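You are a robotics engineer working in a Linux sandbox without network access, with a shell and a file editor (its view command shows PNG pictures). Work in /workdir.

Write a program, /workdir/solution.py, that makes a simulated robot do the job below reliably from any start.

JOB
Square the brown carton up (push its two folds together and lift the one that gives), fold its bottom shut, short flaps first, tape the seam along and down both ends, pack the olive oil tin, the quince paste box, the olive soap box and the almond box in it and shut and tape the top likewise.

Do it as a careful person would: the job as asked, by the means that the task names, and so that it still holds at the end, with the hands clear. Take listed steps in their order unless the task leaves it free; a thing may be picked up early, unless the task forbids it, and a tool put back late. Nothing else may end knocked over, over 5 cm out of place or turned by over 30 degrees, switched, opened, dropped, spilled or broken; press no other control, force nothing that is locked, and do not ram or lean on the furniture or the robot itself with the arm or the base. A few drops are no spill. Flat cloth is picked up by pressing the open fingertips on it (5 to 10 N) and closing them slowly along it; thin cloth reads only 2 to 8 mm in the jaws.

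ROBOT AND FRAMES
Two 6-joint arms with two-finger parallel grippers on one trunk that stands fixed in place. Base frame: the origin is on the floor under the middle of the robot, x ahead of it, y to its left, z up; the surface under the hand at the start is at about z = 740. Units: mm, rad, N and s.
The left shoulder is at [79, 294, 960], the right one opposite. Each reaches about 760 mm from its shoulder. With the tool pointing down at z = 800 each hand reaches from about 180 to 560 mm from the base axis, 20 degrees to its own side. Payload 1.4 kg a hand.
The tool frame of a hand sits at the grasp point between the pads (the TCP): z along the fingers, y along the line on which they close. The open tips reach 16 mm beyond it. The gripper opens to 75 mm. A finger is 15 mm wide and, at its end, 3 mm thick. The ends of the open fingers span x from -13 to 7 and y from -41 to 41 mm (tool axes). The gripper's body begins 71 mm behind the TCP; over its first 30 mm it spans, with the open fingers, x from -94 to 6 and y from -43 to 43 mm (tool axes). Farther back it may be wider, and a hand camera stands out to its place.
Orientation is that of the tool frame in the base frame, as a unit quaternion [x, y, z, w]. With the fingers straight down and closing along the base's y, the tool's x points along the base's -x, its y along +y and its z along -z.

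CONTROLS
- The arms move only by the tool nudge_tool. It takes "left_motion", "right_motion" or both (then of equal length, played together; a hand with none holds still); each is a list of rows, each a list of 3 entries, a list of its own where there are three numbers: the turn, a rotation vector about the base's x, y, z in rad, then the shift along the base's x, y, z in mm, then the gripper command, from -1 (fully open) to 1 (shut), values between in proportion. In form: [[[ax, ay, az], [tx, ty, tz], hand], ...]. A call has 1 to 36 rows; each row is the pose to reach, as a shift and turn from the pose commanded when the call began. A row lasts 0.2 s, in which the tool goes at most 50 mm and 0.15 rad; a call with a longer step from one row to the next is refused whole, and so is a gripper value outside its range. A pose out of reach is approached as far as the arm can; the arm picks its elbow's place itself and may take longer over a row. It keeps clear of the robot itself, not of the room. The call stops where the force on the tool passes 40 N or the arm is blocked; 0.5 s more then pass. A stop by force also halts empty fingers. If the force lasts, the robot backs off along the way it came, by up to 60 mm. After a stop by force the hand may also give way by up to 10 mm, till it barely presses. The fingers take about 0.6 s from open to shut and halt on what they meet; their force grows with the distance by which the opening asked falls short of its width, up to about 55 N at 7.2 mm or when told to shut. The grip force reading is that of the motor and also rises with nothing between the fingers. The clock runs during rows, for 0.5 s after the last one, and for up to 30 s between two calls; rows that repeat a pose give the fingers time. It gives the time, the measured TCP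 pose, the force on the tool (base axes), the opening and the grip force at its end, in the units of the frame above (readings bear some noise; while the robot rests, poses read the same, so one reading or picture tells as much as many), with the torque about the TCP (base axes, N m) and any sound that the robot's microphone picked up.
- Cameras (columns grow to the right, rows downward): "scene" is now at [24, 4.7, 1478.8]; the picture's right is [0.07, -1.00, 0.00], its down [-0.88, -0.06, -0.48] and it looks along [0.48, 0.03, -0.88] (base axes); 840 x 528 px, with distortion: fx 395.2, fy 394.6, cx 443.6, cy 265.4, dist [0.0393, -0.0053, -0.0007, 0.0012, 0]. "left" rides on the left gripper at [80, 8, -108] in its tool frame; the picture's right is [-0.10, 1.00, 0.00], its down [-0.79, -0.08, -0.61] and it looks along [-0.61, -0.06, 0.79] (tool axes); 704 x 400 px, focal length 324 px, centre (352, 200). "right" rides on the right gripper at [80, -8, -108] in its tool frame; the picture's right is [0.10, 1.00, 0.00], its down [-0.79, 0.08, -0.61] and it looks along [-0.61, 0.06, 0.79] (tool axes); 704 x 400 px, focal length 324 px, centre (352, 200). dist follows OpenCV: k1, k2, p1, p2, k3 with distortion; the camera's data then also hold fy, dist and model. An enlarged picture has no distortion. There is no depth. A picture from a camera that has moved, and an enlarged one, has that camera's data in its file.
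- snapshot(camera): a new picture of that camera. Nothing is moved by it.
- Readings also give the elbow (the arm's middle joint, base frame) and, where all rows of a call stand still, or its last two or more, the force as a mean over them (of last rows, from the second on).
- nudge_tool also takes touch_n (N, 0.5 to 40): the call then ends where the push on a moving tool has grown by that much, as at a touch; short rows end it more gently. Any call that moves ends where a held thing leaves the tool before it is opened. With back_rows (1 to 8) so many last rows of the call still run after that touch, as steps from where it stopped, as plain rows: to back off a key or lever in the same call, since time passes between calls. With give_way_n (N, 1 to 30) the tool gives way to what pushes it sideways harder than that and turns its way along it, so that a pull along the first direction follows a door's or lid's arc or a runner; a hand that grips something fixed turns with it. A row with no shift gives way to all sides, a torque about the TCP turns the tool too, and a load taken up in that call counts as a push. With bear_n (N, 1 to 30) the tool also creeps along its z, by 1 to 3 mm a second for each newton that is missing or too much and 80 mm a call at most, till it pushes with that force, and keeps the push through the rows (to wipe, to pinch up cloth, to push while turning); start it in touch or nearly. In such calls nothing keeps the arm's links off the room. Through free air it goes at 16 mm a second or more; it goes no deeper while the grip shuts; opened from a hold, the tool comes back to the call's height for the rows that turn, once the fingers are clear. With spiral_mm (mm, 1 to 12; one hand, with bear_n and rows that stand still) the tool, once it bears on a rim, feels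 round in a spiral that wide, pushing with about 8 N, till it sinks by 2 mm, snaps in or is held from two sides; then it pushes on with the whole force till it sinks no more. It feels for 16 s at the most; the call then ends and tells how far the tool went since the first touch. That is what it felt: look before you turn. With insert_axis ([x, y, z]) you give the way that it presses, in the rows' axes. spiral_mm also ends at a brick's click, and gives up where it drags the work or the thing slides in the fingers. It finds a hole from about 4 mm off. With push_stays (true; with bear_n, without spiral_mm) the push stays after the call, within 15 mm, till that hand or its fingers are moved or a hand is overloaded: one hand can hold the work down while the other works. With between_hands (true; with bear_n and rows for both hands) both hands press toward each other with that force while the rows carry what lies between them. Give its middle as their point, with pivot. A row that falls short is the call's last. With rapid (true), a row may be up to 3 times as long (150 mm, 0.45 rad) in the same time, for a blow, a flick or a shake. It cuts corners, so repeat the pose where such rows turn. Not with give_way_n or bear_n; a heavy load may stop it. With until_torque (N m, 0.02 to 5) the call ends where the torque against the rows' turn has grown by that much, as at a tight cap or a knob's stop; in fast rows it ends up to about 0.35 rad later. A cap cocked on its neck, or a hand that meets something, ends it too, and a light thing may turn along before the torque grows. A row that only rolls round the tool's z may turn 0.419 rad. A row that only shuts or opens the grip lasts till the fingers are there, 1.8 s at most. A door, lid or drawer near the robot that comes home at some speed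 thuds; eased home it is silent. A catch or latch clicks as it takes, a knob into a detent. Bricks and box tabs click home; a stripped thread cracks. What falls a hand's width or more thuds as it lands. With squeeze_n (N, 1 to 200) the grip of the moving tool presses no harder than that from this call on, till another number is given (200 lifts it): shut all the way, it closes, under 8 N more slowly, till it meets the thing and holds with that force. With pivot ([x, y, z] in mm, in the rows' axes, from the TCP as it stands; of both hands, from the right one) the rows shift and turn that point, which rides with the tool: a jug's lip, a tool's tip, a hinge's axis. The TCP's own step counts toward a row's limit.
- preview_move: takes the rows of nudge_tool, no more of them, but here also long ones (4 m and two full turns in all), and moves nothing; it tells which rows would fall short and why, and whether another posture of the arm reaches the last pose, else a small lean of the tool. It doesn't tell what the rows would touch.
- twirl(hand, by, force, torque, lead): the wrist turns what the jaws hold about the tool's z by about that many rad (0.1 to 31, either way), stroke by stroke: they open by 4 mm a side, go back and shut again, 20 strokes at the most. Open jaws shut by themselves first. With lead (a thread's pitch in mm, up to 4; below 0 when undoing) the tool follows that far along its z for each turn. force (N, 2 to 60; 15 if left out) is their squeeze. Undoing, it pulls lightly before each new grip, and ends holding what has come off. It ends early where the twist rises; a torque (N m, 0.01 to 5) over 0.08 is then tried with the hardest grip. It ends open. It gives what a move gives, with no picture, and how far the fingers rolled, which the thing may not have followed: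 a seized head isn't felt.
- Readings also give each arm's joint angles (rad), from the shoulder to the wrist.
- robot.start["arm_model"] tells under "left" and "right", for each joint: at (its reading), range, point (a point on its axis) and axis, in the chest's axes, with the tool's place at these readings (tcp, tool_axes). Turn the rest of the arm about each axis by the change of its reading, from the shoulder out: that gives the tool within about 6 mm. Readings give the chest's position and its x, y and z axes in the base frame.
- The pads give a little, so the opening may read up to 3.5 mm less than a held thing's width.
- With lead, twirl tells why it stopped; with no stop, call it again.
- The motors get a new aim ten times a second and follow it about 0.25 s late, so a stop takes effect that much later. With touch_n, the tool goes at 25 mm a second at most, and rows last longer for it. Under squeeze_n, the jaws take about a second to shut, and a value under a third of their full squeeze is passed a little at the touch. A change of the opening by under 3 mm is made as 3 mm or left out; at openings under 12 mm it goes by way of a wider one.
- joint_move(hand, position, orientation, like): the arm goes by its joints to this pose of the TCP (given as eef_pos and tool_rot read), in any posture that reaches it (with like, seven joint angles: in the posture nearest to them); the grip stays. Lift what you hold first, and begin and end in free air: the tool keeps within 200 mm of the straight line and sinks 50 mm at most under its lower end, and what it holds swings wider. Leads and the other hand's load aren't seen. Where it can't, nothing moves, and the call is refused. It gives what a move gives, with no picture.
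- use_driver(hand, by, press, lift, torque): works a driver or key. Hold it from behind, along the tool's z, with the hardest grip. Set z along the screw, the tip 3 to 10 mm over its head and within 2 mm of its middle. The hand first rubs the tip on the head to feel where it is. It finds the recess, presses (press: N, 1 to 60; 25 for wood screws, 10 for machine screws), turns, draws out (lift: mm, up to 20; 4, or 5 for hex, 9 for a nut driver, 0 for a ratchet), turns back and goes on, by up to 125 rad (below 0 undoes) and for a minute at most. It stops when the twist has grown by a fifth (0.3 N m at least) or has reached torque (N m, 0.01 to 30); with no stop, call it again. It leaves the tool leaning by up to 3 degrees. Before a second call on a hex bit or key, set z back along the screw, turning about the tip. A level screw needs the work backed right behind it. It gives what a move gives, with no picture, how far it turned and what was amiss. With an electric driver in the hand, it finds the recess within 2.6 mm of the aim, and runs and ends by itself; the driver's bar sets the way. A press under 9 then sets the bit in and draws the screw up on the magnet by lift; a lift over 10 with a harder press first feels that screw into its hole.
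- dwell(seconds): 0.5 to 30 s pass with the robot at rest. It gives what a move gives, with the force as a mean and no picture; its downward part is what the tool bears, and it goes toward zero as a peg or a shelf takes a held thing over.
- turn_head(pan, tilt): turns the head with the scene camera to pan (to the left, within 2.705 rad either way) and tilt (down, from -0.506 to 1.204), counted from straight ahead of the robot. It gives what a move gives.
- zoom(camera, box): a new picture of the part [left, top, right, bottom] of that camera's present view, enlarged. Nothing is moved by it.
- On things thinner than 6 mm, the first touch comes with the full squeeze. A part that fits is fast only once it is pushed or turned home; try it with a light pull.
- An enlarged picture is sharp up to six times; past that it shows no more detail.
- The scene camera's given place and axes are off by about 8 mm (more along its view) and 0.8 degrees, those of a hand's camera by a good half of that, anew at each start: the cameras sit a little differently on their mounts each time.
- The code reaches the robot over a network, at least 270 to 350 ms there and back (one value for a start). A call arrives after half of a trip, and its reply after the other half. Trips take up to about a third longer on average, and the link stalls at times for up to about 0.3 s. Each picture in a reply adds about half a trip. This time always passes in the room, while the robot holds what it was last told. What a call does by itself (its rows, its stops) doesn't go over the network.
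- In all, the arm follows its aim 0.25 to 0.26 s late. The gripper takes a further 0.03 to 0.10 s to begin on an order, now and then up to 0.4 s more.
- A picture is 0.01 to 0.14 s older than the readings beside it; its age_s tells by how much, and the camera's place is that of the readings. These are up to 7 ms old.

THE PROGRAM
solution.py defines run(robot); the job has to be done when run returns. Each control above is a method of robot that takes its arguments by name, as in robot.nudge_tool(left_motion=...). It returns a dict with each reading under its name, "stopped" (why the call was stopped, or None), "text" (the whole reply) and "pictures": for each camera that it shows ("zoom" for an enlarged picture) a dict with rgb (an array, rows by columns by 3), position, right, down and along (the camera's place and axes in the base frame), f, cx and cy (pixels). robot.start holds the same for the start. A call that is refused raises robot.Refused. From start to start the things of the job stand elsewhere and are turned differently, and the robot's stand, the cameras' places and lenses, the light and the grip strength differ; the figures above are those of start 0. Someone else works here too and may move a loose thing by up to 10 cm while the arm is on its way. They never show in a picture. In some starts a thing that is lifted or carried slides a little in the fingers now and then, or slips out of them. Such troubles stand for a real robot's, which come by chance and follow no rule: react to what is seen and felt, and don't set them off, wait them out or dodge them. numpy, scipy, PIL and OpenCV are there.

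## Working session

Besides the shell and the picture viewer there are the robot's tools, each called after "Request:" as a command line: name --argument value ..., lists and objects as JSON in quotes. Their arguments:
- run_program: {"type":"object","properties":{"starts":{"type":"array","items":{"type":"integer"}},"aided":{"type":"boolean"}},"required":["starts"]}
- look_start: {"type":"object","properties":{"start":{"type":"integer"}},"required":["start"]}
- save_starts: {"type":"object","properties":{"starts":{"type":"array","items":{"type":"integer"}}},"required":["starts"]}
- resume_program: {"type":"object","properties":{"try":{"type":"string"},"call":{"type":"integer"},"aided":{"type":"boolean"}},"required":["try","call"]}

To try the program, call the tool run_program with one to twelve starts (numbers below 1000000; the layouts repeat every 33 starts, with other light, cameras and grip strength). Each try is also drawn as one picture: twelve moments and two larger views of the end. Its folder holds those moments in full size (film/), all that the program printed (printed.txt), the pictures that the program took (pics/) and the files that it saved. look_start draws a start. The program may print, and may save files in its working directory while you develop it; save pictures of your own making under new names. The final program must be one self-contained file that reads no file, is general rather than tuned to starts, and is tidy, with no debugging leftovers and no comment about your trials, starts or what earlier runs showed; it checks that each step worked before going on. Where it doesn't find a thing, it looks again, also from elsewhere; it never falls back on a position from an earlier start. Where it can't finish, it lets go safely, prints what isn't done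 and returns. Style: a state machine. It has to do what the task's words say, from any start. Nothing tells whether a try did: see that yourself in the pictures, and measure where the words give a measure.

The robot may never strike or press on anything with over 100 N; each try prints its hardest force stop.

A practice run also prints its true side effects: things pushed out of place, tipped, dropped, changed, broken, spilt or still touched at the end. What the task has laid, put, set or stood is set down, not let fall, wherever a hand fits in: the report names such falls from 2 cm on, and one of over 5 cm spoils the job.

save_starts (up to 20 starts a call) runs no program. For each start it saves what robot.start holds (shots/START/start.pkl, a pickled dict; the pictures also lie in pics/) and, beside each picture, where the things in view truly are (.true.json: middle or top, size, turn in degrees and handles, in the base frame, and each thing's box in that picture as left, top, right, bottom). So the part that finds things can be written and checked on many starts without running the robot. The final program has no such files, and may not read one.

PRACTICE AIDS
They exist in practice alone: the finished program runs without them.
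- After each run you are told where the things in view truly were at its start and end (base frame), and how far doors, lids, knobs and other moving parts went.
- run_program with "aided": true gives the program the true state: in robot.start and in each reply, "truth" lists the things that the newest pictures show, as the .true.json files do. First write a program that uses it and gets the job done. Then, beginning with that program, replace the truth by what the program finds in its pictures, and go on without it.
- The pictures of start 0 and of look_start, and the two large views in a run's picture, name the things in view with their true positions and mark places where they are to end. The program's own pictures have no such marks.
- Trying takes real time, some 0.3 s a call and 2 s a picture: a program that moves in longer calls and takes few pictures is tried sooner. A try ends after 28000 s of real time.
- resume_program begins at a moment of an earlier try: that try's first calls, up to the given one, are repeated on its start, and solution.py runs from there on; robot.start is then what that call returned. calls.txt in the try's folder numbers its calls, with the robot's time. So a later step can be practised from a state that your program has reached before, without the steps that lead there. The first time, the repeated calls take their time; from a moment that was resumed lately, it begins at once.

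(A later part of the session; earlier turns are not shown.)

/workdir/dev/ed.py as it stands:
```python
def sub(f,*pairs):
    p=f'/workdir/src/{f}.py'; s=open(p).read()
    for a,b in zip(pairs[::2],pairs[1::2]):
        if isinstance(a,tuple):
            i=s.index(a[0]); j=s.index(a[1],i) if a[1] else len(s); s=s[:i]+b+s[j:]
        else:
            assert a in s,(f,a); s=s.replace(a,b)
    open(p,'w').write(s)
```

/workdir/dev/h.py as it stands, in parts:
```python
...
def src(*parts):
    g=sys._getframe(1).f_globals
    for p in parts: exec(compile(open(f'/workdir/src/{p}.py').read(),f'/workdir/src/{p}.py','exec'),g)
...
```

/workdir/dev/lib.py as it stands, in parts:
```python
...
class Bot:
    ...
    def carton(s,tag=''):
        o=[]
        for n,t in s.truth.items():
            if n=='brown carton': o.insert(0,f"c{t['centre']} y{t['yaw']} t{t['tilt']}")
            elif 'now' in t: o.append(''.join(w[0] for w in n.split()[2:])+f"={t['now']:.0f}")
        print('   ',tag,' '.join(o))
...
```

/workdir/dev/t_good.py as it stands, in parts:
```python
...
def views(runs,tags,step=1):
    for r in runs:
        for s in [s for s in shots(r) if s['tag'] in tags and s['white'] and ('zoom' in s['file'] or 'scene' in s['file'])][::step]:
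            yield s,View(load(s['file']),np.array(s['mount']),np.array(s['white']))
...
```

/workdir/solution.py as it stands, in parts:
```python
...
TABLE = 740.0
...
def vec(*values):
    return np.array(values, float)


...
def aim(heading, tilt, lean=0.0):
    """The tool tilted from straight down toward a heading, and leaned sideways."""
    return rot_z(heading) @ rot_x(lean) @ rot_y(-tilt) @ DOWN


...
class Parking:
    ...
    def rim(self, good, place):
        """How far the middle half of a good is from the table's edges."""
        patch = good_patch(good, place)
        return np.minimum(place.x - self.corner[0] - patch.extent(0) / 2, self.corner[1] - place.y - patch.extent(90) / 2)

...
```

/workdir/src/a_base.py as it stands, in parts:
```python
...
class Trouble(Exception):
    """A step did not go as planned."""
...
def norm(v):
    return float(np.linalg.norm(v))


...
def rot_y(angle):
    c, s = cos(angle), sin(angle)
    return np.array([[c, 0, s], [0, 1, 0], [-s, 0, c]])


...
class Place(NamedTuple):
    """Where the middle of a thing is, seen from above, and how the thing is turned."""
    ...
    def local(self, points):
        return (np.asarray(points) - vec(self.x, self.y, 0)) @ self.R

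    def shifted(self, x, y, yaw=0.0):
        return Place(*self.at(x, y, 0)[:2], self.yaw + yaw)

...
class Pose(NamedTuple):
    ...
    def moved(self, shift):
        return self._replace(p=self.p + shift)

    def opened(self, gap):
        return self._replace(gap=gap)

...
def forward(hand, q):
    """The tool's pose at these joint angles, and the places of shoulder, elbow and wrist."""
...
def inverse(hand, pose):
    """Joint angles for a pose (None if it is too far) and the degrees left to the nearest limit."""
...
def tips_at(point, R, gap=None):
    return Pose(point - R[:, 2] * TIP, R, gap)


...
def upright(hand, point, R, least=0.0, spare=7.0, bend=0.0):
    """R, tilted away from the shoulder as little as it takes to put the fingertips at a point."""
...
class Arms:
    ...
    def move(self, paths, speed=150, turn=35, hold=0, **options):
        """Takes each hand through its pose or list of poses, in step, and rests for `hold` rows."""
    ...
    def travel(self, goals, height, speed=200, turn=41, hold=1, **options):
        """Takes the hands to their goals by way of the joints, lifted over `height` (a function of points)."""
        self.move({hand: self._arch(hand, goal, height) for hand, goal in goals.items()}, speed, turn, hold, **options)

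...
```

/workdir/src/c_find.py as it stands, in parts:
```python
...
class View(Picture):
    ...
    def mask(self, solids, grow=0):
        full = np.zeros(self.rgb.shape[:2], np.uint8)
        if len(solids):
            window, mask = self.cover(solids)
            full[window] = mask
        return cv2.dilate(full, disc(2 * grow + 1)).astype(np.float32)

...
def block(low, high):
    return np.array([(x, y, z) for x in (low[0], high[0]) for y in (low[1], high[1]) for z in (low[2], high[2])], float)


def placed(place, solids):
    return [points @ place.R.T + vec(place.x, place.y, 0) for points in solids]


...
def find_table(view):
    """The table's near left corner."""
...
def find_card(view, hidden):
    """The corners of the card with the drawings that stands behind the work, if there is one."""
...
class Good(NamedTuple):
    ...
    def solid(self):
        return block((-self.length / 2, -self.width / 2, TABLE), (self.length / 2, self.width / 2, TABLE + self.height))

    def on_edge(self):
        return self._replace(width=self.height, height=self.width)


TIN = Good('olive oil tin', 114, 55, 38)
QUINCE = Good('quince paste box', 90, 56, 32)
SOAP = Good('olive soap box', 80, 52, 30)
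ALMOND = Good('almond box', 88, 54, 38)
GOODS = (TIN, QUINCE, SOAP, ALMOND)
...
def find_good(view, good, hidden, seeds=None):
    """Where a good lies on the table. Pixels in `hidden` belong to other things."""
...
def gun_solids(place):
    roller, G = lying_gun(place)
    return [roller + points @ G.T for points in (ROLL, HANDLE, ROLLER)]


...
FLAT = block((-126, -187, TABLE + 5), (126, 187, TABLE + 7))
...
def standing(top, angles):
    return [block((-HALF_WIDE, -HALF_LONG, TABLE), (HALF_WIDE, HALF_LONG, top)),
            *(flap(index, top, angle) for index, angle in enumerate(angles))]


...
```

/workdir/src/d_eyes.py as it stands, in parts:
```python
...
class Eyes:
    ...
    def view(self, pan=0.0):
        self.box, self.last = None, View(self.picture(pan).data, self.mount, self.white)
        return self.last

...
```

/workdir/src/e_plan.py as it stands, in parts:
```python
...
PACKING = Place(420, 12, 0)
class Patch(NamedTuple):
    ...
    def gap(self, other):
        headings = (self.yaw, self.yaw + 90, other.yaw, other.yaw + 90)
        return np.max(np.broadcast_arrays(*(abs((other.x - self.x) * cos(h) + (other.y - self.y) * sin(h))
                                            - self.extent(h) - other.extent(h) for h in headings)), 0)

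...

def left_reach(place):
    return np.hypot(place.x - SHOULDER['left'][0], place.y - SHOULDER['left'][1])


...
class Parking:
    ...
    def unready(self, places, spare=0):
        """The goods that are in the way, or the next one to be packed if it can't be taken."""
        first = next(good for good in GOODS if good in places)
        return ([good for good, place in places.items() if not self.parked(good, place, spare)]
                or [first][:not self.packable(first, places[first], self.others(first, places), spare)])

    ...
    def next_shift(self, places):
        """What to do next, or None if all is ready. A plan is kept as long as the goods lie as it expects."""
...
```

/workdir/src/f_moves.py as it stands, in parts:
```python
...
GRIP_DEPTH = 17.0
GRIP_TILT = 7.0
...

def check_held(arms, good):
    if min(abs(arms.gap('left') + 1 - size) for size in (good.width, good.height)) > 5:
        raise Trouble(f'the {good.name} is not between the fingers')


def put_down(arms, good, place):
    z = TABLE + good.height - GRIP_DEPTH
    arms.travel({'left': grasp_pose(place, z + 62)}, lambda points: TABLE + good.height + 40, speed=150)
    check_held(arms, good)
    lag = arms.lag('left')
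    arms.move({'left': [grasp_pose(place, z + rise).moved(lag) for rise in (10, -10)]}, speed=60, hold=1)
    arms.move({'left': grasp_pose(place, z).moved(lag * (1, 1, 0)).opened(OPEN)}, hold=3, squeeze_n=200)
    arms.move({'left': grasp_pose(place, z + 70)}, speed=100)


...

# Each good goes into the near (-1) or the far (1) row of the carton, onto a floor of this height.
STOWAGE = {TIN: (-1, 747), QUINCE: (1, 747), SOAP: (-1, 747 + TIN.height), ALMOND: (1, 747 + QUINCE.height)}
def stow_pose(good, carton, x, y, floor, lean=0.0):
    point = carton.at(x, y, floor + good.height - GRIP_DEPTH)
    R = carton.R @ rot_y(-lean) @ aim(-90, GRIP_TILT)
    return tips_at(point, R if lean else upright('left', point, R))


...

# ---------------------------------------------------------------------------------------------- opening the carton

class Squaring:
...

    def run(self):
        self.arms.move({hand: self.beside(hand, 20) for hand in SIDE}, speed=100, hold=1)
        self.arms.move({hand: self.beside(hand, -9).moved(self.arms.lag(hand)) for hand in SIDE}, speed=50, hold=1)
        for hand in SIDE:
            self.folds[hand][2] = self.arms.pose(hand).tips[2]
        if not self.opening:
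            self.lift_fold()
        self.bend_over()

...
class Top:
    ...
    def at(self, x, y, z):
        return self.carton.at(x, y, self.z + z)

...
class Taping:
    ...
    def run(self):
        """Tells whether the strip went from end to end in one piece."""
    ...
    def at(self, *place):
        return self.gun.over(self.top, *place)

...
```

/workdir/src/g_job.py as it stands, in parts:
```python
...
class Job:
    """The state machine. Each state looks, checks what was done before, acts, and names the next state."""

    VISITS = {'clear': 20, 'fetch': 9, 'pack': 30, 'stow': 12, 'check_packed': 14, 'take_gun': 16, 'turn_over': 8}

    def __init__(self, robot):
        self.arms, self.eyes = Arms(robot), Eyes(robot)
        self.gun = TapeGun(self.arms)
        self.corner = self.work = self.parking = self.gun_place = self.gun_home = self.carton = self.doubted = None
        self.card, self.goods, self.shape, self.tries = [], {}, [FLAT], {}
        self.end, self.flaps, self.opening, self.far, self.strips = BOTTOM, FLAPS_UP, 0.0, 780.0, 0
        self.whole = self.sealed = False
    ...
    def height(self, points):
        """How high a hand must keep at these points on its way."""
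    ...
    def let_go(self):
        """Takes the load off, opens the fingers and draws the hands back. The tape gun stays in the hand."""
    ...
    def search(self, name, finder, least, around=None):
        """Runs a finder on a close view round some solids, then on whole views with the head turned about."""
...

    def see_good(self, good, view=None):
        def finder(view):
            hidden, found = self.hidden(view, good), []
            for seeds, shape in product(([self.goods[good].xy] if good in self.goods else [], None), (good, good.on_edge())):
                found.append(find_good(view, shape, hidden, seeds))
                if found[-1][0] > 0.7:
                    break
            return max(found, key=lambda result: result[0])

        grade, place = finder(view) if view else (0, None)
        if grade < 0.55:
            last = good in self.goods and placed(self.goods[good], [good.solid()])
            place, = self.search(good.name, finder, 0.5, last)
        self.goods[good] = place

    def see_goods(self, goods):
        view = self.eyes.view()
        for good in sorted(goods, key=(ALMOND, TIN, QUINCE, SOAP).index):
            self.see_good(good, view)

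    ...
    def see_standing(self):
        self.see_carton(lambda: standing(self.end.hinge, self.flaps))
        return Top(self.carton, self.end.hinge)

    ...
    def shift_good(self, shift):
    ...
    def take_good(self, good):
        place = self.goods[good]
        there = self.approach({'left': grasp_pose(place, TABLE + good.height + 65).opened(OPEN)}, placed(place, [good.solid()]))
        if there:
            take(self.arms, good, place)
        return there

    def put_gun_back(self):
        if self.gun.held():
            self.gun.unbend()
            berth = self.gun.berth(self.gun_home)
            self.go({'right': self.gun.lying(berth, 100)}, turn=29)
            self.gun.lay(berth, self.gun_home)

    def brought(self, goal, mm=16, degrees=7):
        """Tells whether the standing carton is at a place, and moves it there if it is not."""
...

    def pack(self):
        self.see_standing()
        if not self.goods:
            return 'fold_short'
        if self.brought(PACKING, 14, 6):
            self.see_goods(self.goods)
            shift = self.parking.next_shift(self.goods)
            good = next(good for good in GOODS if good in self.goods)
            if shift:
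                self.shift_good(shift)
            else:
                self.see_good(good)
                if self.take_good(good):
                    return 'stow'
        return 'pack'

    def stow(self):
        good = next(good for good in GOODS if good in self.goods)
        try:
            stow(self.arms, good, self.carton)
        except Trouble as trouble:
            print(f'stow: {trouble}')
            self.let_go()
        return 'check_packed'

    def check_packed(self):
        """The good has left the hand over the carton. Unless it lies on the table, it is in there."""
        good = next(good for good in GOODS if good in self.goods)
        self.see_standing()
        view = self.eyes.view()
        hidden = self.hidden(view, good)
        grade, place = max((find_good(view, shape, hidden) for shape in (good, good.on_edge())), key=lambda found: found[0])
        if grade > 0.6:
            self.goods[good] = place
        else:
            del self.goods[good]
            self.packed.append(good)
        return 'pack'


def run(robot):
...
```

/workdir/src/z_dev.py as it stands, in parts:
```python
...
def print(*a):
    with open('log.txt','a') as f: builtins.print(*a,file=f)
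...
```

```bash
cd /workdir && grep -E 'forearm|leant' runs/1[0-2]*/log.txt | cut -c1-170; cat > dev/t_stow.py <<'E'
from h import *
src('a_base','b_pic','c_find','d_eyes','e_plan','f_moves')
for c in (Place(420,12,0),Place(434,12,-3),Place(406,12,0),Place(420,26,0),Place(420,-2,0),Place(420,12,6),Place(420,12,-6)):
  print(c)
  for g in (TIN,QUINCE):
    row,floor=STOWAGE[g]; x,lean=(42,16.6) if row>0 else (-35,-11)
    p=stow_pose(g,c,x,-24,floor-8,lean); q,m=inverse('left',p); _,(s,e,w,cc)=forward('left',q)
    print('  ',g.name[:9],'q',q.round(),'m',round(m),'elbow',c.local(e).round(),'wrist',c.local(w).round(),'centre',c.local(cc).round(),'tips',c.local(p.tips).round())
E
cd dev; python3 t_stow.py; cd ..; ./sh 124_start43 3 500 261-275
```

```text
runs/101_start24/log.txt:   >> 230 the left forearm leant on something, up to 6 N
runs/101_start24/log.txt:   >> 231 the left forearm leant on something, up to 8 N
runs/118_start35/log.txt:   >> 238 right hand out of reach, approached as far as the arm can: row 32 (row 32: the arm would meet the other arm; short by 18.0 mm and 0.052
runs/118_start35/log.txt:   >> 240 left hand out of reach, approached as far as the arm can: row 1 (row 1: the arm would meet the other arm; short by 6.0 mm and 0.035 rad
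runs/118_start35/log.txt:   >> 241 left hand out of reach, approached as far as the arm can: row 1 (row 1: the arm would meet the other arm; short by 7.0 mm and 0.035 rad
runs/118_start35/log.txt:   >> 247 the right forearm leant on something, up to 10 N
runs/124_start43/log.txt:   >> 267 the left forearm leant on something, up to 17 N stopped in row 8 (left hand): the arm was blocked (forearm on something outside); the c
runs/124_start43/log.txt:pack: stopped in row 8 (left hand): the arm was blocked (forearm on something outside); the commanded pose is now the measured one
Place(x=420, y=12, yaw=0)
   olive oil q [ 43.  62.  58.  64.  77. -47.] m 24 elbow [-175.  117. 1085.] wrist [   4.  -48. 1017.] centre [  1. -45. 943.] tips [-35. -24. 760.]
   quince pa q [ 44.  54.  76.  33.  96. -48.] m 55 elbow [-191.  126. 1114.] wrist [ -27.  -31. 1003.] centre [-11. -45. 933.] tips [ 42. -24. 754.]
Place(x=434, y=12, yaw=-3)
   olive oil q [ 42.  65.  52.  68.  78. -51.] m 20 elbow [-187.  106. 1072.] wrist [   5.  -49. 1017.] centre [  1. -45. 943.] tips [-35. -24. 760.]
   quince pa q [ 43.  56.  72.  35.  95. -52.] m 53 elbow [-205.  115. 1108.] wrist [ -28.  -31. 1003.] centre [-11. -45. 933.] tips [ 42. -24. 754.]
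Place(x=406, y=12, yaw=0)
   olive oil q [ 44.  59.  64.  61.  77. -46.] m 27 elbow [-169.  118. 1097.] wrist [   3.  -48. 1017.] centre [  1. -45. 943.] tips [-35. -24. 760.]
   quince pa q [ 45.  52.  80.  31.  97. -47.] m 57 elbow [-184.  127. 1122.] wrist [ -26.  -30. 1003.] centre [-11. -45. 933.] tips [ 42. -24. 754.]
Place(x=420, y=26, yaw=0)
   olive oil q [ 42.  59.  63.  62.  77. -48.] m 26 elbow [-175.  110. 1095.] wrist [   4.  -49. 1017.] centre [  1. -45. 943.] tips [-35. -24. 760.]
   quince pa q [ 42.  52.  80.  31.  96. -49.] m 57 elbow [-191.  120. 1122.] wrist [ -27.  -31. 1003.] centre [-11. -45. 933.] tips [ 42. -24. 754.]
Place(x=420, y=-2, yaw=0)
   olive oil q [ 44.  65.  52.  66.  77. -46.] m 22 elbow [-174.  122. 1073.] wrist [   3.  -48. 1017.] centre [  1. -45. 943.] tips [-35. -24. 760.]
   quince pa q [ 45.  57.  71.  36.  97. -47.] m 52 elbow [-190.  132. 1105.] wrist [ -26.  -30. 1003.] centre [-11. -45. 933.] tips [ 42. -24. 754.]
Place(x=420, y=12, yaw=6)
   olive oil q [ 42.  62.  57.  63.  77. -41.] m 25 elbow [-159.  135. 1083.] wrist [   2.  -47. 1017.] centre [  1. -45. 943.] tips [-35. -24. 760.]
   quince pa q [ 43.  55.  73.  35.  98. -43.] m 53 elbow [-174.  144. 1110.] wrist [ -25.  -30. 1004.] centre [-11. -45. 933.] tips [ 42. -24. 754.]
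Place(x=420, y=12, yaw=-6)
   olive oil q [ 43.  61.  59.  64.  78. -53.] m 24 elbow [-188.   97. 1087.] wrist [   5.  -49. 1017.] centre [  1. -45. 943.] tips [-35. -24. 760.]
   quince pa q [ 44.  53.  78.  32.  94. -54.] m 56 elbow [-206.  106. 1118.] wrist [ -29.  -32. 1003.] centre [-11. -45. 933.] tips [ 42. -24. 754.]
```

View /workdir/m.png

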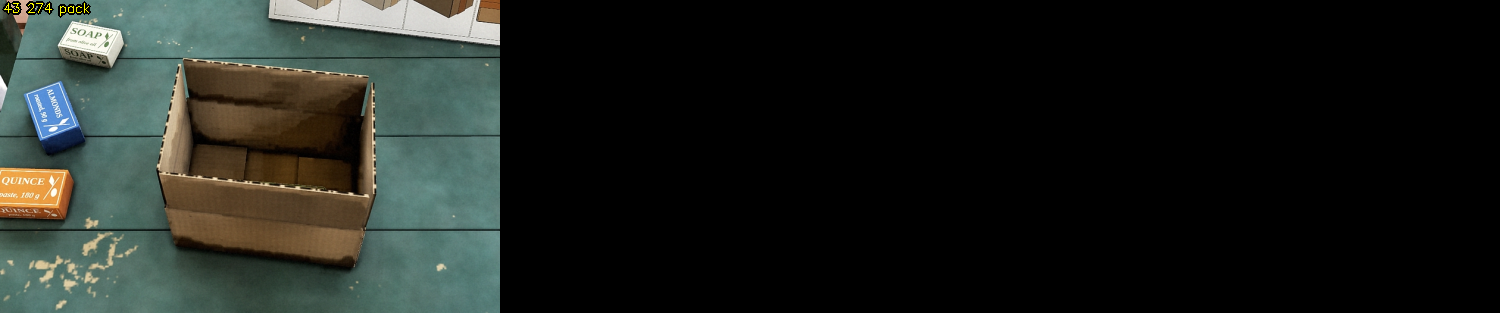

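```bash
cd /workdir/dev && python3 - <<'E'
from ed import sub
sub('f_moves',
("def check_held(arms, good):","def put_down"),
'''def holds(arms, good):
    return min(abs(arms.gap('left') + 1 - size) for size in (good.width, good.height)) < 5


def check_held(arms, good):
    if not holds(arms, good):
        raise Trouble(f'the {good.name} is not between the fingers')


''',
("# Each good goes into the near","# ---------------------------------------------------------------------------------------------- opening"),
'''class Stowing:
    """Puts the held good into the carton."""

    # Each good goes into the near (-1) or the far (1) row, onto a floor of this height.
    PLACES = {TIN: (-1, 747), QUINCE: (1, 747), SOAP: (-1, 747 + TIN.height), ALMOND: (1, 747 + QUINCE.height)}

    def __init__(self, arms, good, carton):
        self.arms, self.good, self.carton = arms, good, carton
        self.row, self.floor = self.PLACES[good]
        self.x, self.lean = (42, 16.6) if self.row > 0 else (-35, -11)

    def pose(self, x, y, underside, lean=0.0):
        point = self.carton.at(x, y, underside + self.good.height - GRIP_DEPTH)
        R = self.carton.R @ rot_y(-lean) @ aim(-90, GRIP_TILT)
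        return tips_at(point, R if lean else upright('left', point, R))

    def in_row(self, up, off=0.0, lean=1.0):
        return self.pose(self.x - off * self.row, -24, self.floor + up, self.lean * lean)

    def bring_in(self):
        arms, start = self.arms, self.carton.local(self.arms.told['left'].tips)
        arms.travel({'left': self.pose(np.clip(start[0], -100, 20), max(start[1], 230), 930)}, lambda points: TABLE + 80)
        arms.move({'left': [self.pose(0, 100, 935), self.pose(0, -10, 935)]}, speed=120, hold=1)
        check_held(arms, self.good)
        arms.move({'left': [self.pose(0, -10, 880), self.pose(0, -15, 845)]}, speed=100, hold=1)

    def set_down(self):
        """Sets the good down and lets go; a stop on the way down means that it has arrived."""
        arms, lag = self.arms, self.arms.lag('left')
        with suppress(Trouble):
            down = [self.pose(10 * self.row, -24, 830, self.lean / 2), self.in_row(max(802 - self.floor, 22))]
            arms.move({'left': [pose.moved(lag) for pose in down]}, speed=60, hold=1)
            arms.move({'left': [self.in_row(8).moved(lag), self.in_row(-8, 2).moved(lag)]}, speed=40, hold=1)
        arms.move({'left': self.in_row(4, 4).opened(self.good.width + 9)}, hold=3, squeeze_n=200)
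        up = [self.in_row(30, 8, 0.9), self.pose(10 * self.row, -24, max(self.floor + 50, 835), self.lean / 3)]
        arms.move({'left': up + [self.pose(0, -10, 870), self.pose(0, -10, 925), self.pose(0, 200, 925)]}, speed=100)

    def back_out(self):
        x, y, _ = self.carton.local(self.arms.pose('left').tips)
        if y < 200:
            self.arms.move({'left': [self.pose(x, y, 945), self.pose(0, 100, 945), self.pose(0, 230, 945)]}, speed=100, hold=1)


''')
sub('g_job',
("    def pack(self):","\n\ndef run("),
'''    def pack(self):
        self.see_standing()
        if not self.goods:
            return 'fold_short'
        if self.brought(PACKING, 14, 6):
            self.see_goods(self.goods)
            if shift := self.parking.next_shift(self.goods):
                self.shift_good(shift)
            else:
                self.see_good(next_good(self.goods))
                if self.take_good(next_good(self.goods)):
                    return 'stow'
        return 'pack'

    def stow(self):
        good = next_good(self.goods)
        stowing = Stowing(self.arms, good, self.carton)
        try:
            stowing.bring_in()
            stowing.set_down()
        except Trouble as trouble:
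            print(f'stow: {trouble}')
            with suppress(Trouble):
                stowing.back_out()
                check_held(self.arms, good)
                put_down(self.arms, good, self.goods[good])
            self.let_go()
            return 'look_for_good'
        self.count_in(good)
        return 'pack'

    def look_for_good(self):
        """A good left the hand on its way. The carton's near row is out of sight: it is there unless it lies outside."""
        good = next_good(self.goods)
        self.see_standing()
        for pan in (0.0, 0.45):
            grade, place = self.spot_good(good, self.eyes.view(pan))
            if grade > 0.55:
                self.goods[good] = place
                return 'pack'
        self.count_in(good)
        return 'pack'
''',
"'stow': 12, 'check_packed': 14,","'stow': 12,",
"    def put_gun_back(self):",'''    def count_in(self, good):
        del self.goods[good]
        self.packed.append(good)

    def put_gun_back(self):''',
("    def see_good(self, good, view=None):","    def see_goods"),
'''    def spot_good(self, good, view):
        """Looks for a good where it was last, then everywhere, lying flat or on its edge."""
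        hidden, found = self.hidden(view, good), []
        for seeds, shape in product(([self.goods[good].xy] if good in self.goods else [], None), (good, good.on_edge())):
            found.append(find_good(view, shape, hidden, seeds))
            if found[-1][0] > 0.7:
                break
        return max(found, key=lambda result: result[0])

    def see_good(self, good, view=None):
        grade, place = self.spot_good(good, view) if view else (0, None)
        if grade < 0.55:
            last = good in self.goods and placed(self.goods[good], [good.solid()])
            place, = self.search(good.name, lambda view: self.spot_good(good, view), 0.5, last)
        self.goods[good] = place

''')
sub('e_plan',
"        first = next(good for good in GOODS if good in places)\n","        first = next_good(places)\n",
"def left_reach(place):",'''def next_good(goods):
    """The first of them in the order of packing."""
    return min(goods, key=GOODS.index)


def left_reach(place):''')
E
cat > t_false.py <<'E'
from h import *
from t_good import views
src('a_base','b_pic','c_find')
# grades of true goods and the best false match (true good masked out)
from itertools import product
R={};n=0
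for s,v in views(sys.argv[1].split(','),('clear','pack'),int(sys.argv[2])):
    if 'zoom' in s['file'] or s['poses']['left'][0][1]<480: continue
    T={g:(Place(*t['centre'][:2],t['yaw']),t['tilt']) for g in GOODS if (t:=s['truth'].get(g.name)) and t['centre'][2]<770}
    corner=find_table(v); near,left=corner
    bench=block((near-10,left-1350,TABLE),(near+600,left+5,TABLE+50))
    others=[]
    if s['carton']: others+=placed(Place(*s['carton']),[FLAT] if s['tag']=='clear' else standing(843,(0,0,0,0)))
    g_=s['truth'].get('green tape gun')
    if g_: others+=gun_solids(Place(*g_['centre'][:2],g_['yaw']+180).shifted(-141,51))
    others+=find_card(v,v.mask(others))
    mm=3*v.mm(bench[0])
    for g in GOODS:
        hid=np.maximum(1-v.mask([bench]),v.mask(others+[placed(q,[h.solid()])[0] for h,(q,_) in T.items() if h is not g],mm))
        if g in T and not (s['tag']=='pack' and norm(T[g][0].xy-(425,15))<130):
            p=T[g][0]; r=[find_good(v,sh,hid,[p.xy+(6,-6)]) for sh in (g,g.on_edge())]
            R.setdefault((g.name,'true'),[]).append((r[0][0],r[1][0]))
            if r[0][0]<0.62 or r[1][0]>r[0][0]: print(s['run'],s['n'],g.name,T[g][1],[(round(a,2),round(norm(q.xy-p.xy))) for a,q in r])
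            hid=np.maximum(hid,v.mask(placed(p,[g.solid()]),4*mm))
        r=[find_good(v,sh,hid) for sh in (g,g.on_edge())]
        R.setdefault((g.name,'false'),[]).append((r[0][0],r[1][0]))
        if max(r[0][0],r[1][0])>0.45: print('FALSE',s['run'],s['n'],g.name,[(round(a,2),q and vec(*q).round()) for a,q in r])
for k,a in sorted(R.items()):
    a=np.array(a); print(k,len(a),*('%.2f'%x for x in np.quantile(a[:,0],[0,.05,.5,.95,1])),'|',*('%.2f'%x for x in np.quantile(a[:,1],[0,.05,.5,.95,1])))
E
time python3 t_false.py 118,124,129 3 2>&1 | tail -50
```

```text
FALSE 124_start42 356 olive soap box [(0.48, array([575., 406.,   0.])), (0.58, array([580., 395., 178.]))]
FALSE 124_start43 255 olive soap box [(0.51, array([561., 407.,  -2.])), (0.58, array([568., 395.,  -4.]))]
FALSE 124_start43 285 olive soap box [(0.51, array([561., 407.,  -2.])), (0.58, array([568., 396.,  -6.]))]
FALSE 124_start43 289 olive soap box [(0.47, array([820., 403.,  -2.])), (0.53, array([804., 392.,  -2.]))]
FALSE 124_start43 301 olive soap box [(0.5, array([565., 407.,  -3.])), (0.58, array([568., 395.,  -6.]))]
FALSE 124_start43 311 olive soap box [(0.5, array([582., 407.,  -3.])), (0.58, array([572., 396.,   0.]))]
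124_start45 362 olive oil tin 0 [(0.6, 7), (0.62, 7)]
124_start45 362 olive soap box 90 [(0.45, 10), (0.87, 2)]
FALSE 124_start45 362 olive soap box [(0.52, array([588., 357.,   0.])), (0.58, array([591., 346.,  -3.]))]
124_start45 408 olive soap box 90 [(0.43, 10), (0.89, 2)]
FALSE 124_start45 408 olive soap box [(0.57, array([591., 358.,   0.])), (0.63, array([593., 346.,   0.]))]
124_start45 444 olive soap box 90 [(0.42, 3), (0.9, 2)]
FALSE 124_start45 444 olive soap box [(0.57, array([591., 357.,  -1.])), (0.64, array([588., 346.,  -6.]))]
129_start1 15 olive oil tin 0 [(0.8, 5), (0.8, 12)]
FALSE 129_start1 15 olive oil tin [(0.52, array([925., 250.,  87.])), (0.49, array([916., 235.,  93.]))]
FALSE 129_start1 15 olive soap box [(0.57, array([956., 118.,  75.])), (0.54, array([915., 317., 140.]))]
129_start1 25 olive oil tin 0 [(0.86, 4), (0.86, 12)]
FALSE 129_start1 25 olive oil tin [(0.47, array([926., 234.,  90.])), (0.49, array([916., 235.,  92.]))]
FALSE 129_start1 25 olive soap box [(0.57, array([955., 121.,  75.])), (0.54, array([916., 317., 139.]))]
129_start1 38 olive oil tin 0 [(0.86, 4), (0.86, 12)]
FALSE 129_start1 38 olive oil tin [(0.46, array([926., 234.,  90.])), (0.48, array([916., 235.,  93.]))]
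FALSE 129_start1 38 olive soap box [(0.52, array([955., 121.,  76.])), (0.53, array([912., 320., 143.]))]
129_start1 48 olive oil tin 0 [(0.86, 4), (0.86, 12)]
FALSE 129_start1 48 olive oil tin [(0.47, array([925., 227.,  87.])), (0.49, array([916., 235.,  93.]))]
FALSE 129_start1 48 olive soap box [(0.55, array([950., 124.,  75.])), (0.53, array([914., 316., 134.]))]
FALSE 129_start1 60 olive oil tin [(0.46, array([925., 227.,  87.])), (0.49, array([916., 235.,  93.]))]
FALSE 129_start1 60 olive soap box [(0.52, array([951., 176.,  81.])), (0.53, array([914., 317., 134.]))]
FALSE 129_start1 73 olive oil tin [(0.46, array([927., 234.,  90.])), (0.49, array([916., 235.,  93.]))]
FALSE 129_start1 73 olive soap box [(0.51, array([ 951., -726.,   81.])), (0.52, array([916., 313., 135.]))]
FALSE 129_start1 86 olive oil tin [(0.47, array([926., 244.,  90.])), (0.47, array([916., 233.,  87.]))]
FALSE 129_start1 86 olive soap box [(0.53, array([954., 124.,  76.])), (0.5, array([ 941., -720.,   72.]))]
FALSE 129_start16 15 olive soap box [(0.6, array([ 742., -158.,   92.])), (0.61, array([ 731., -152.,   91.]))]
FALSE 129_start16 28 olive soap box [(0.6, array([ 743., -152.,   91.])), (0.61, array([ 731., -152.,   91.]))]
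129_start16 28 almond box 0 [(0.94, 2), (0.96, 7)]
FALSE 129_start16 38 olive soap box [(0.6, array([ 742., -158.,   92.])), (0.6, array([ 731., -147.,   92.]))]
129_start16 38 almond box 0 [(0.95, 2), (0.96, 7)]
FALSE 129_start16 50 olive soap box [(0.59, array([ 742., -112.,   92.])), (0.61, array([ 732., -284.,   86.]))]
129_start16 63 olive oil tin 0 [(0.01, 8), (0.01, 8)]
129_start16 63 quince paste box 0 [(0.31, 2), (0.36, 13)]
129_start16 63 olive soap box 0 [(0.2, 8), (0.2, 8)]
FALSE 129_start16 63 olive soap box [(0.59, array([ 741., -149.,   92.])), (0.61, array([ 732., -284.,   86.]))]
129_start16 63 almond box 0 [(0.21, 2), (0.22, 8)]
('almond box', 'false') 56 0.00 0.00 0.00 0.00 0.00 | -0.39 0.00 0.00 0.00 0.00
('almond box', 'true') 56 0.21 0.89 0.97 0.99 0.99 | 0.22 0.62 0.82 0.92 0.96
('olive oil tin', 'false') 56 0.11 0.28 0.38 0.49 0.62 | 0.11 0.28 0.39 0.49 0.64
('olive oil tin', 'true') 45 0.01 0.46 0.86 0.94 0.94 | 0.01 0.45 0.79 0.92 0.92
('olive soap box', 'false') 56 0.43 0.46 0.54 0.60 0.68 | 0.41 0.49 0.58 0.63 0.69
('olive soap box', 'true') 54 0.20 0.44 0.90 0.96 0.98 | 0.20 0.63 0.75 0.89 0.90
('quince paste box', 'false') 56 0.00 0.00 0.00 0.29 0.31 | 0.00 0.00 0.00 0.31 0.34
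('quince paste box', 'true') 48 0.31 0.65 0.79 0.92 0.93 | 0.36 0.41 0.59 0.73 0.84
real	0m55.134s
user	0m53.150s
sys	0m0.388s
```

```bash
cd /workdir/dev && python3 - <<'E'
from ed import sub
sub('g_job',"            if grade > 0.55:\n                self.goods[good] = place","            if grade > 0.55 and self.parking.rim(good, place) > 0 and place.x < self.far - 25:\n                self.goods[good] = place")
E
cd .. && FIX=0 TR=7 ./dv && python3 -m pyflakes solution.py 2>/dev/null | head
```

```text
(no output)
```

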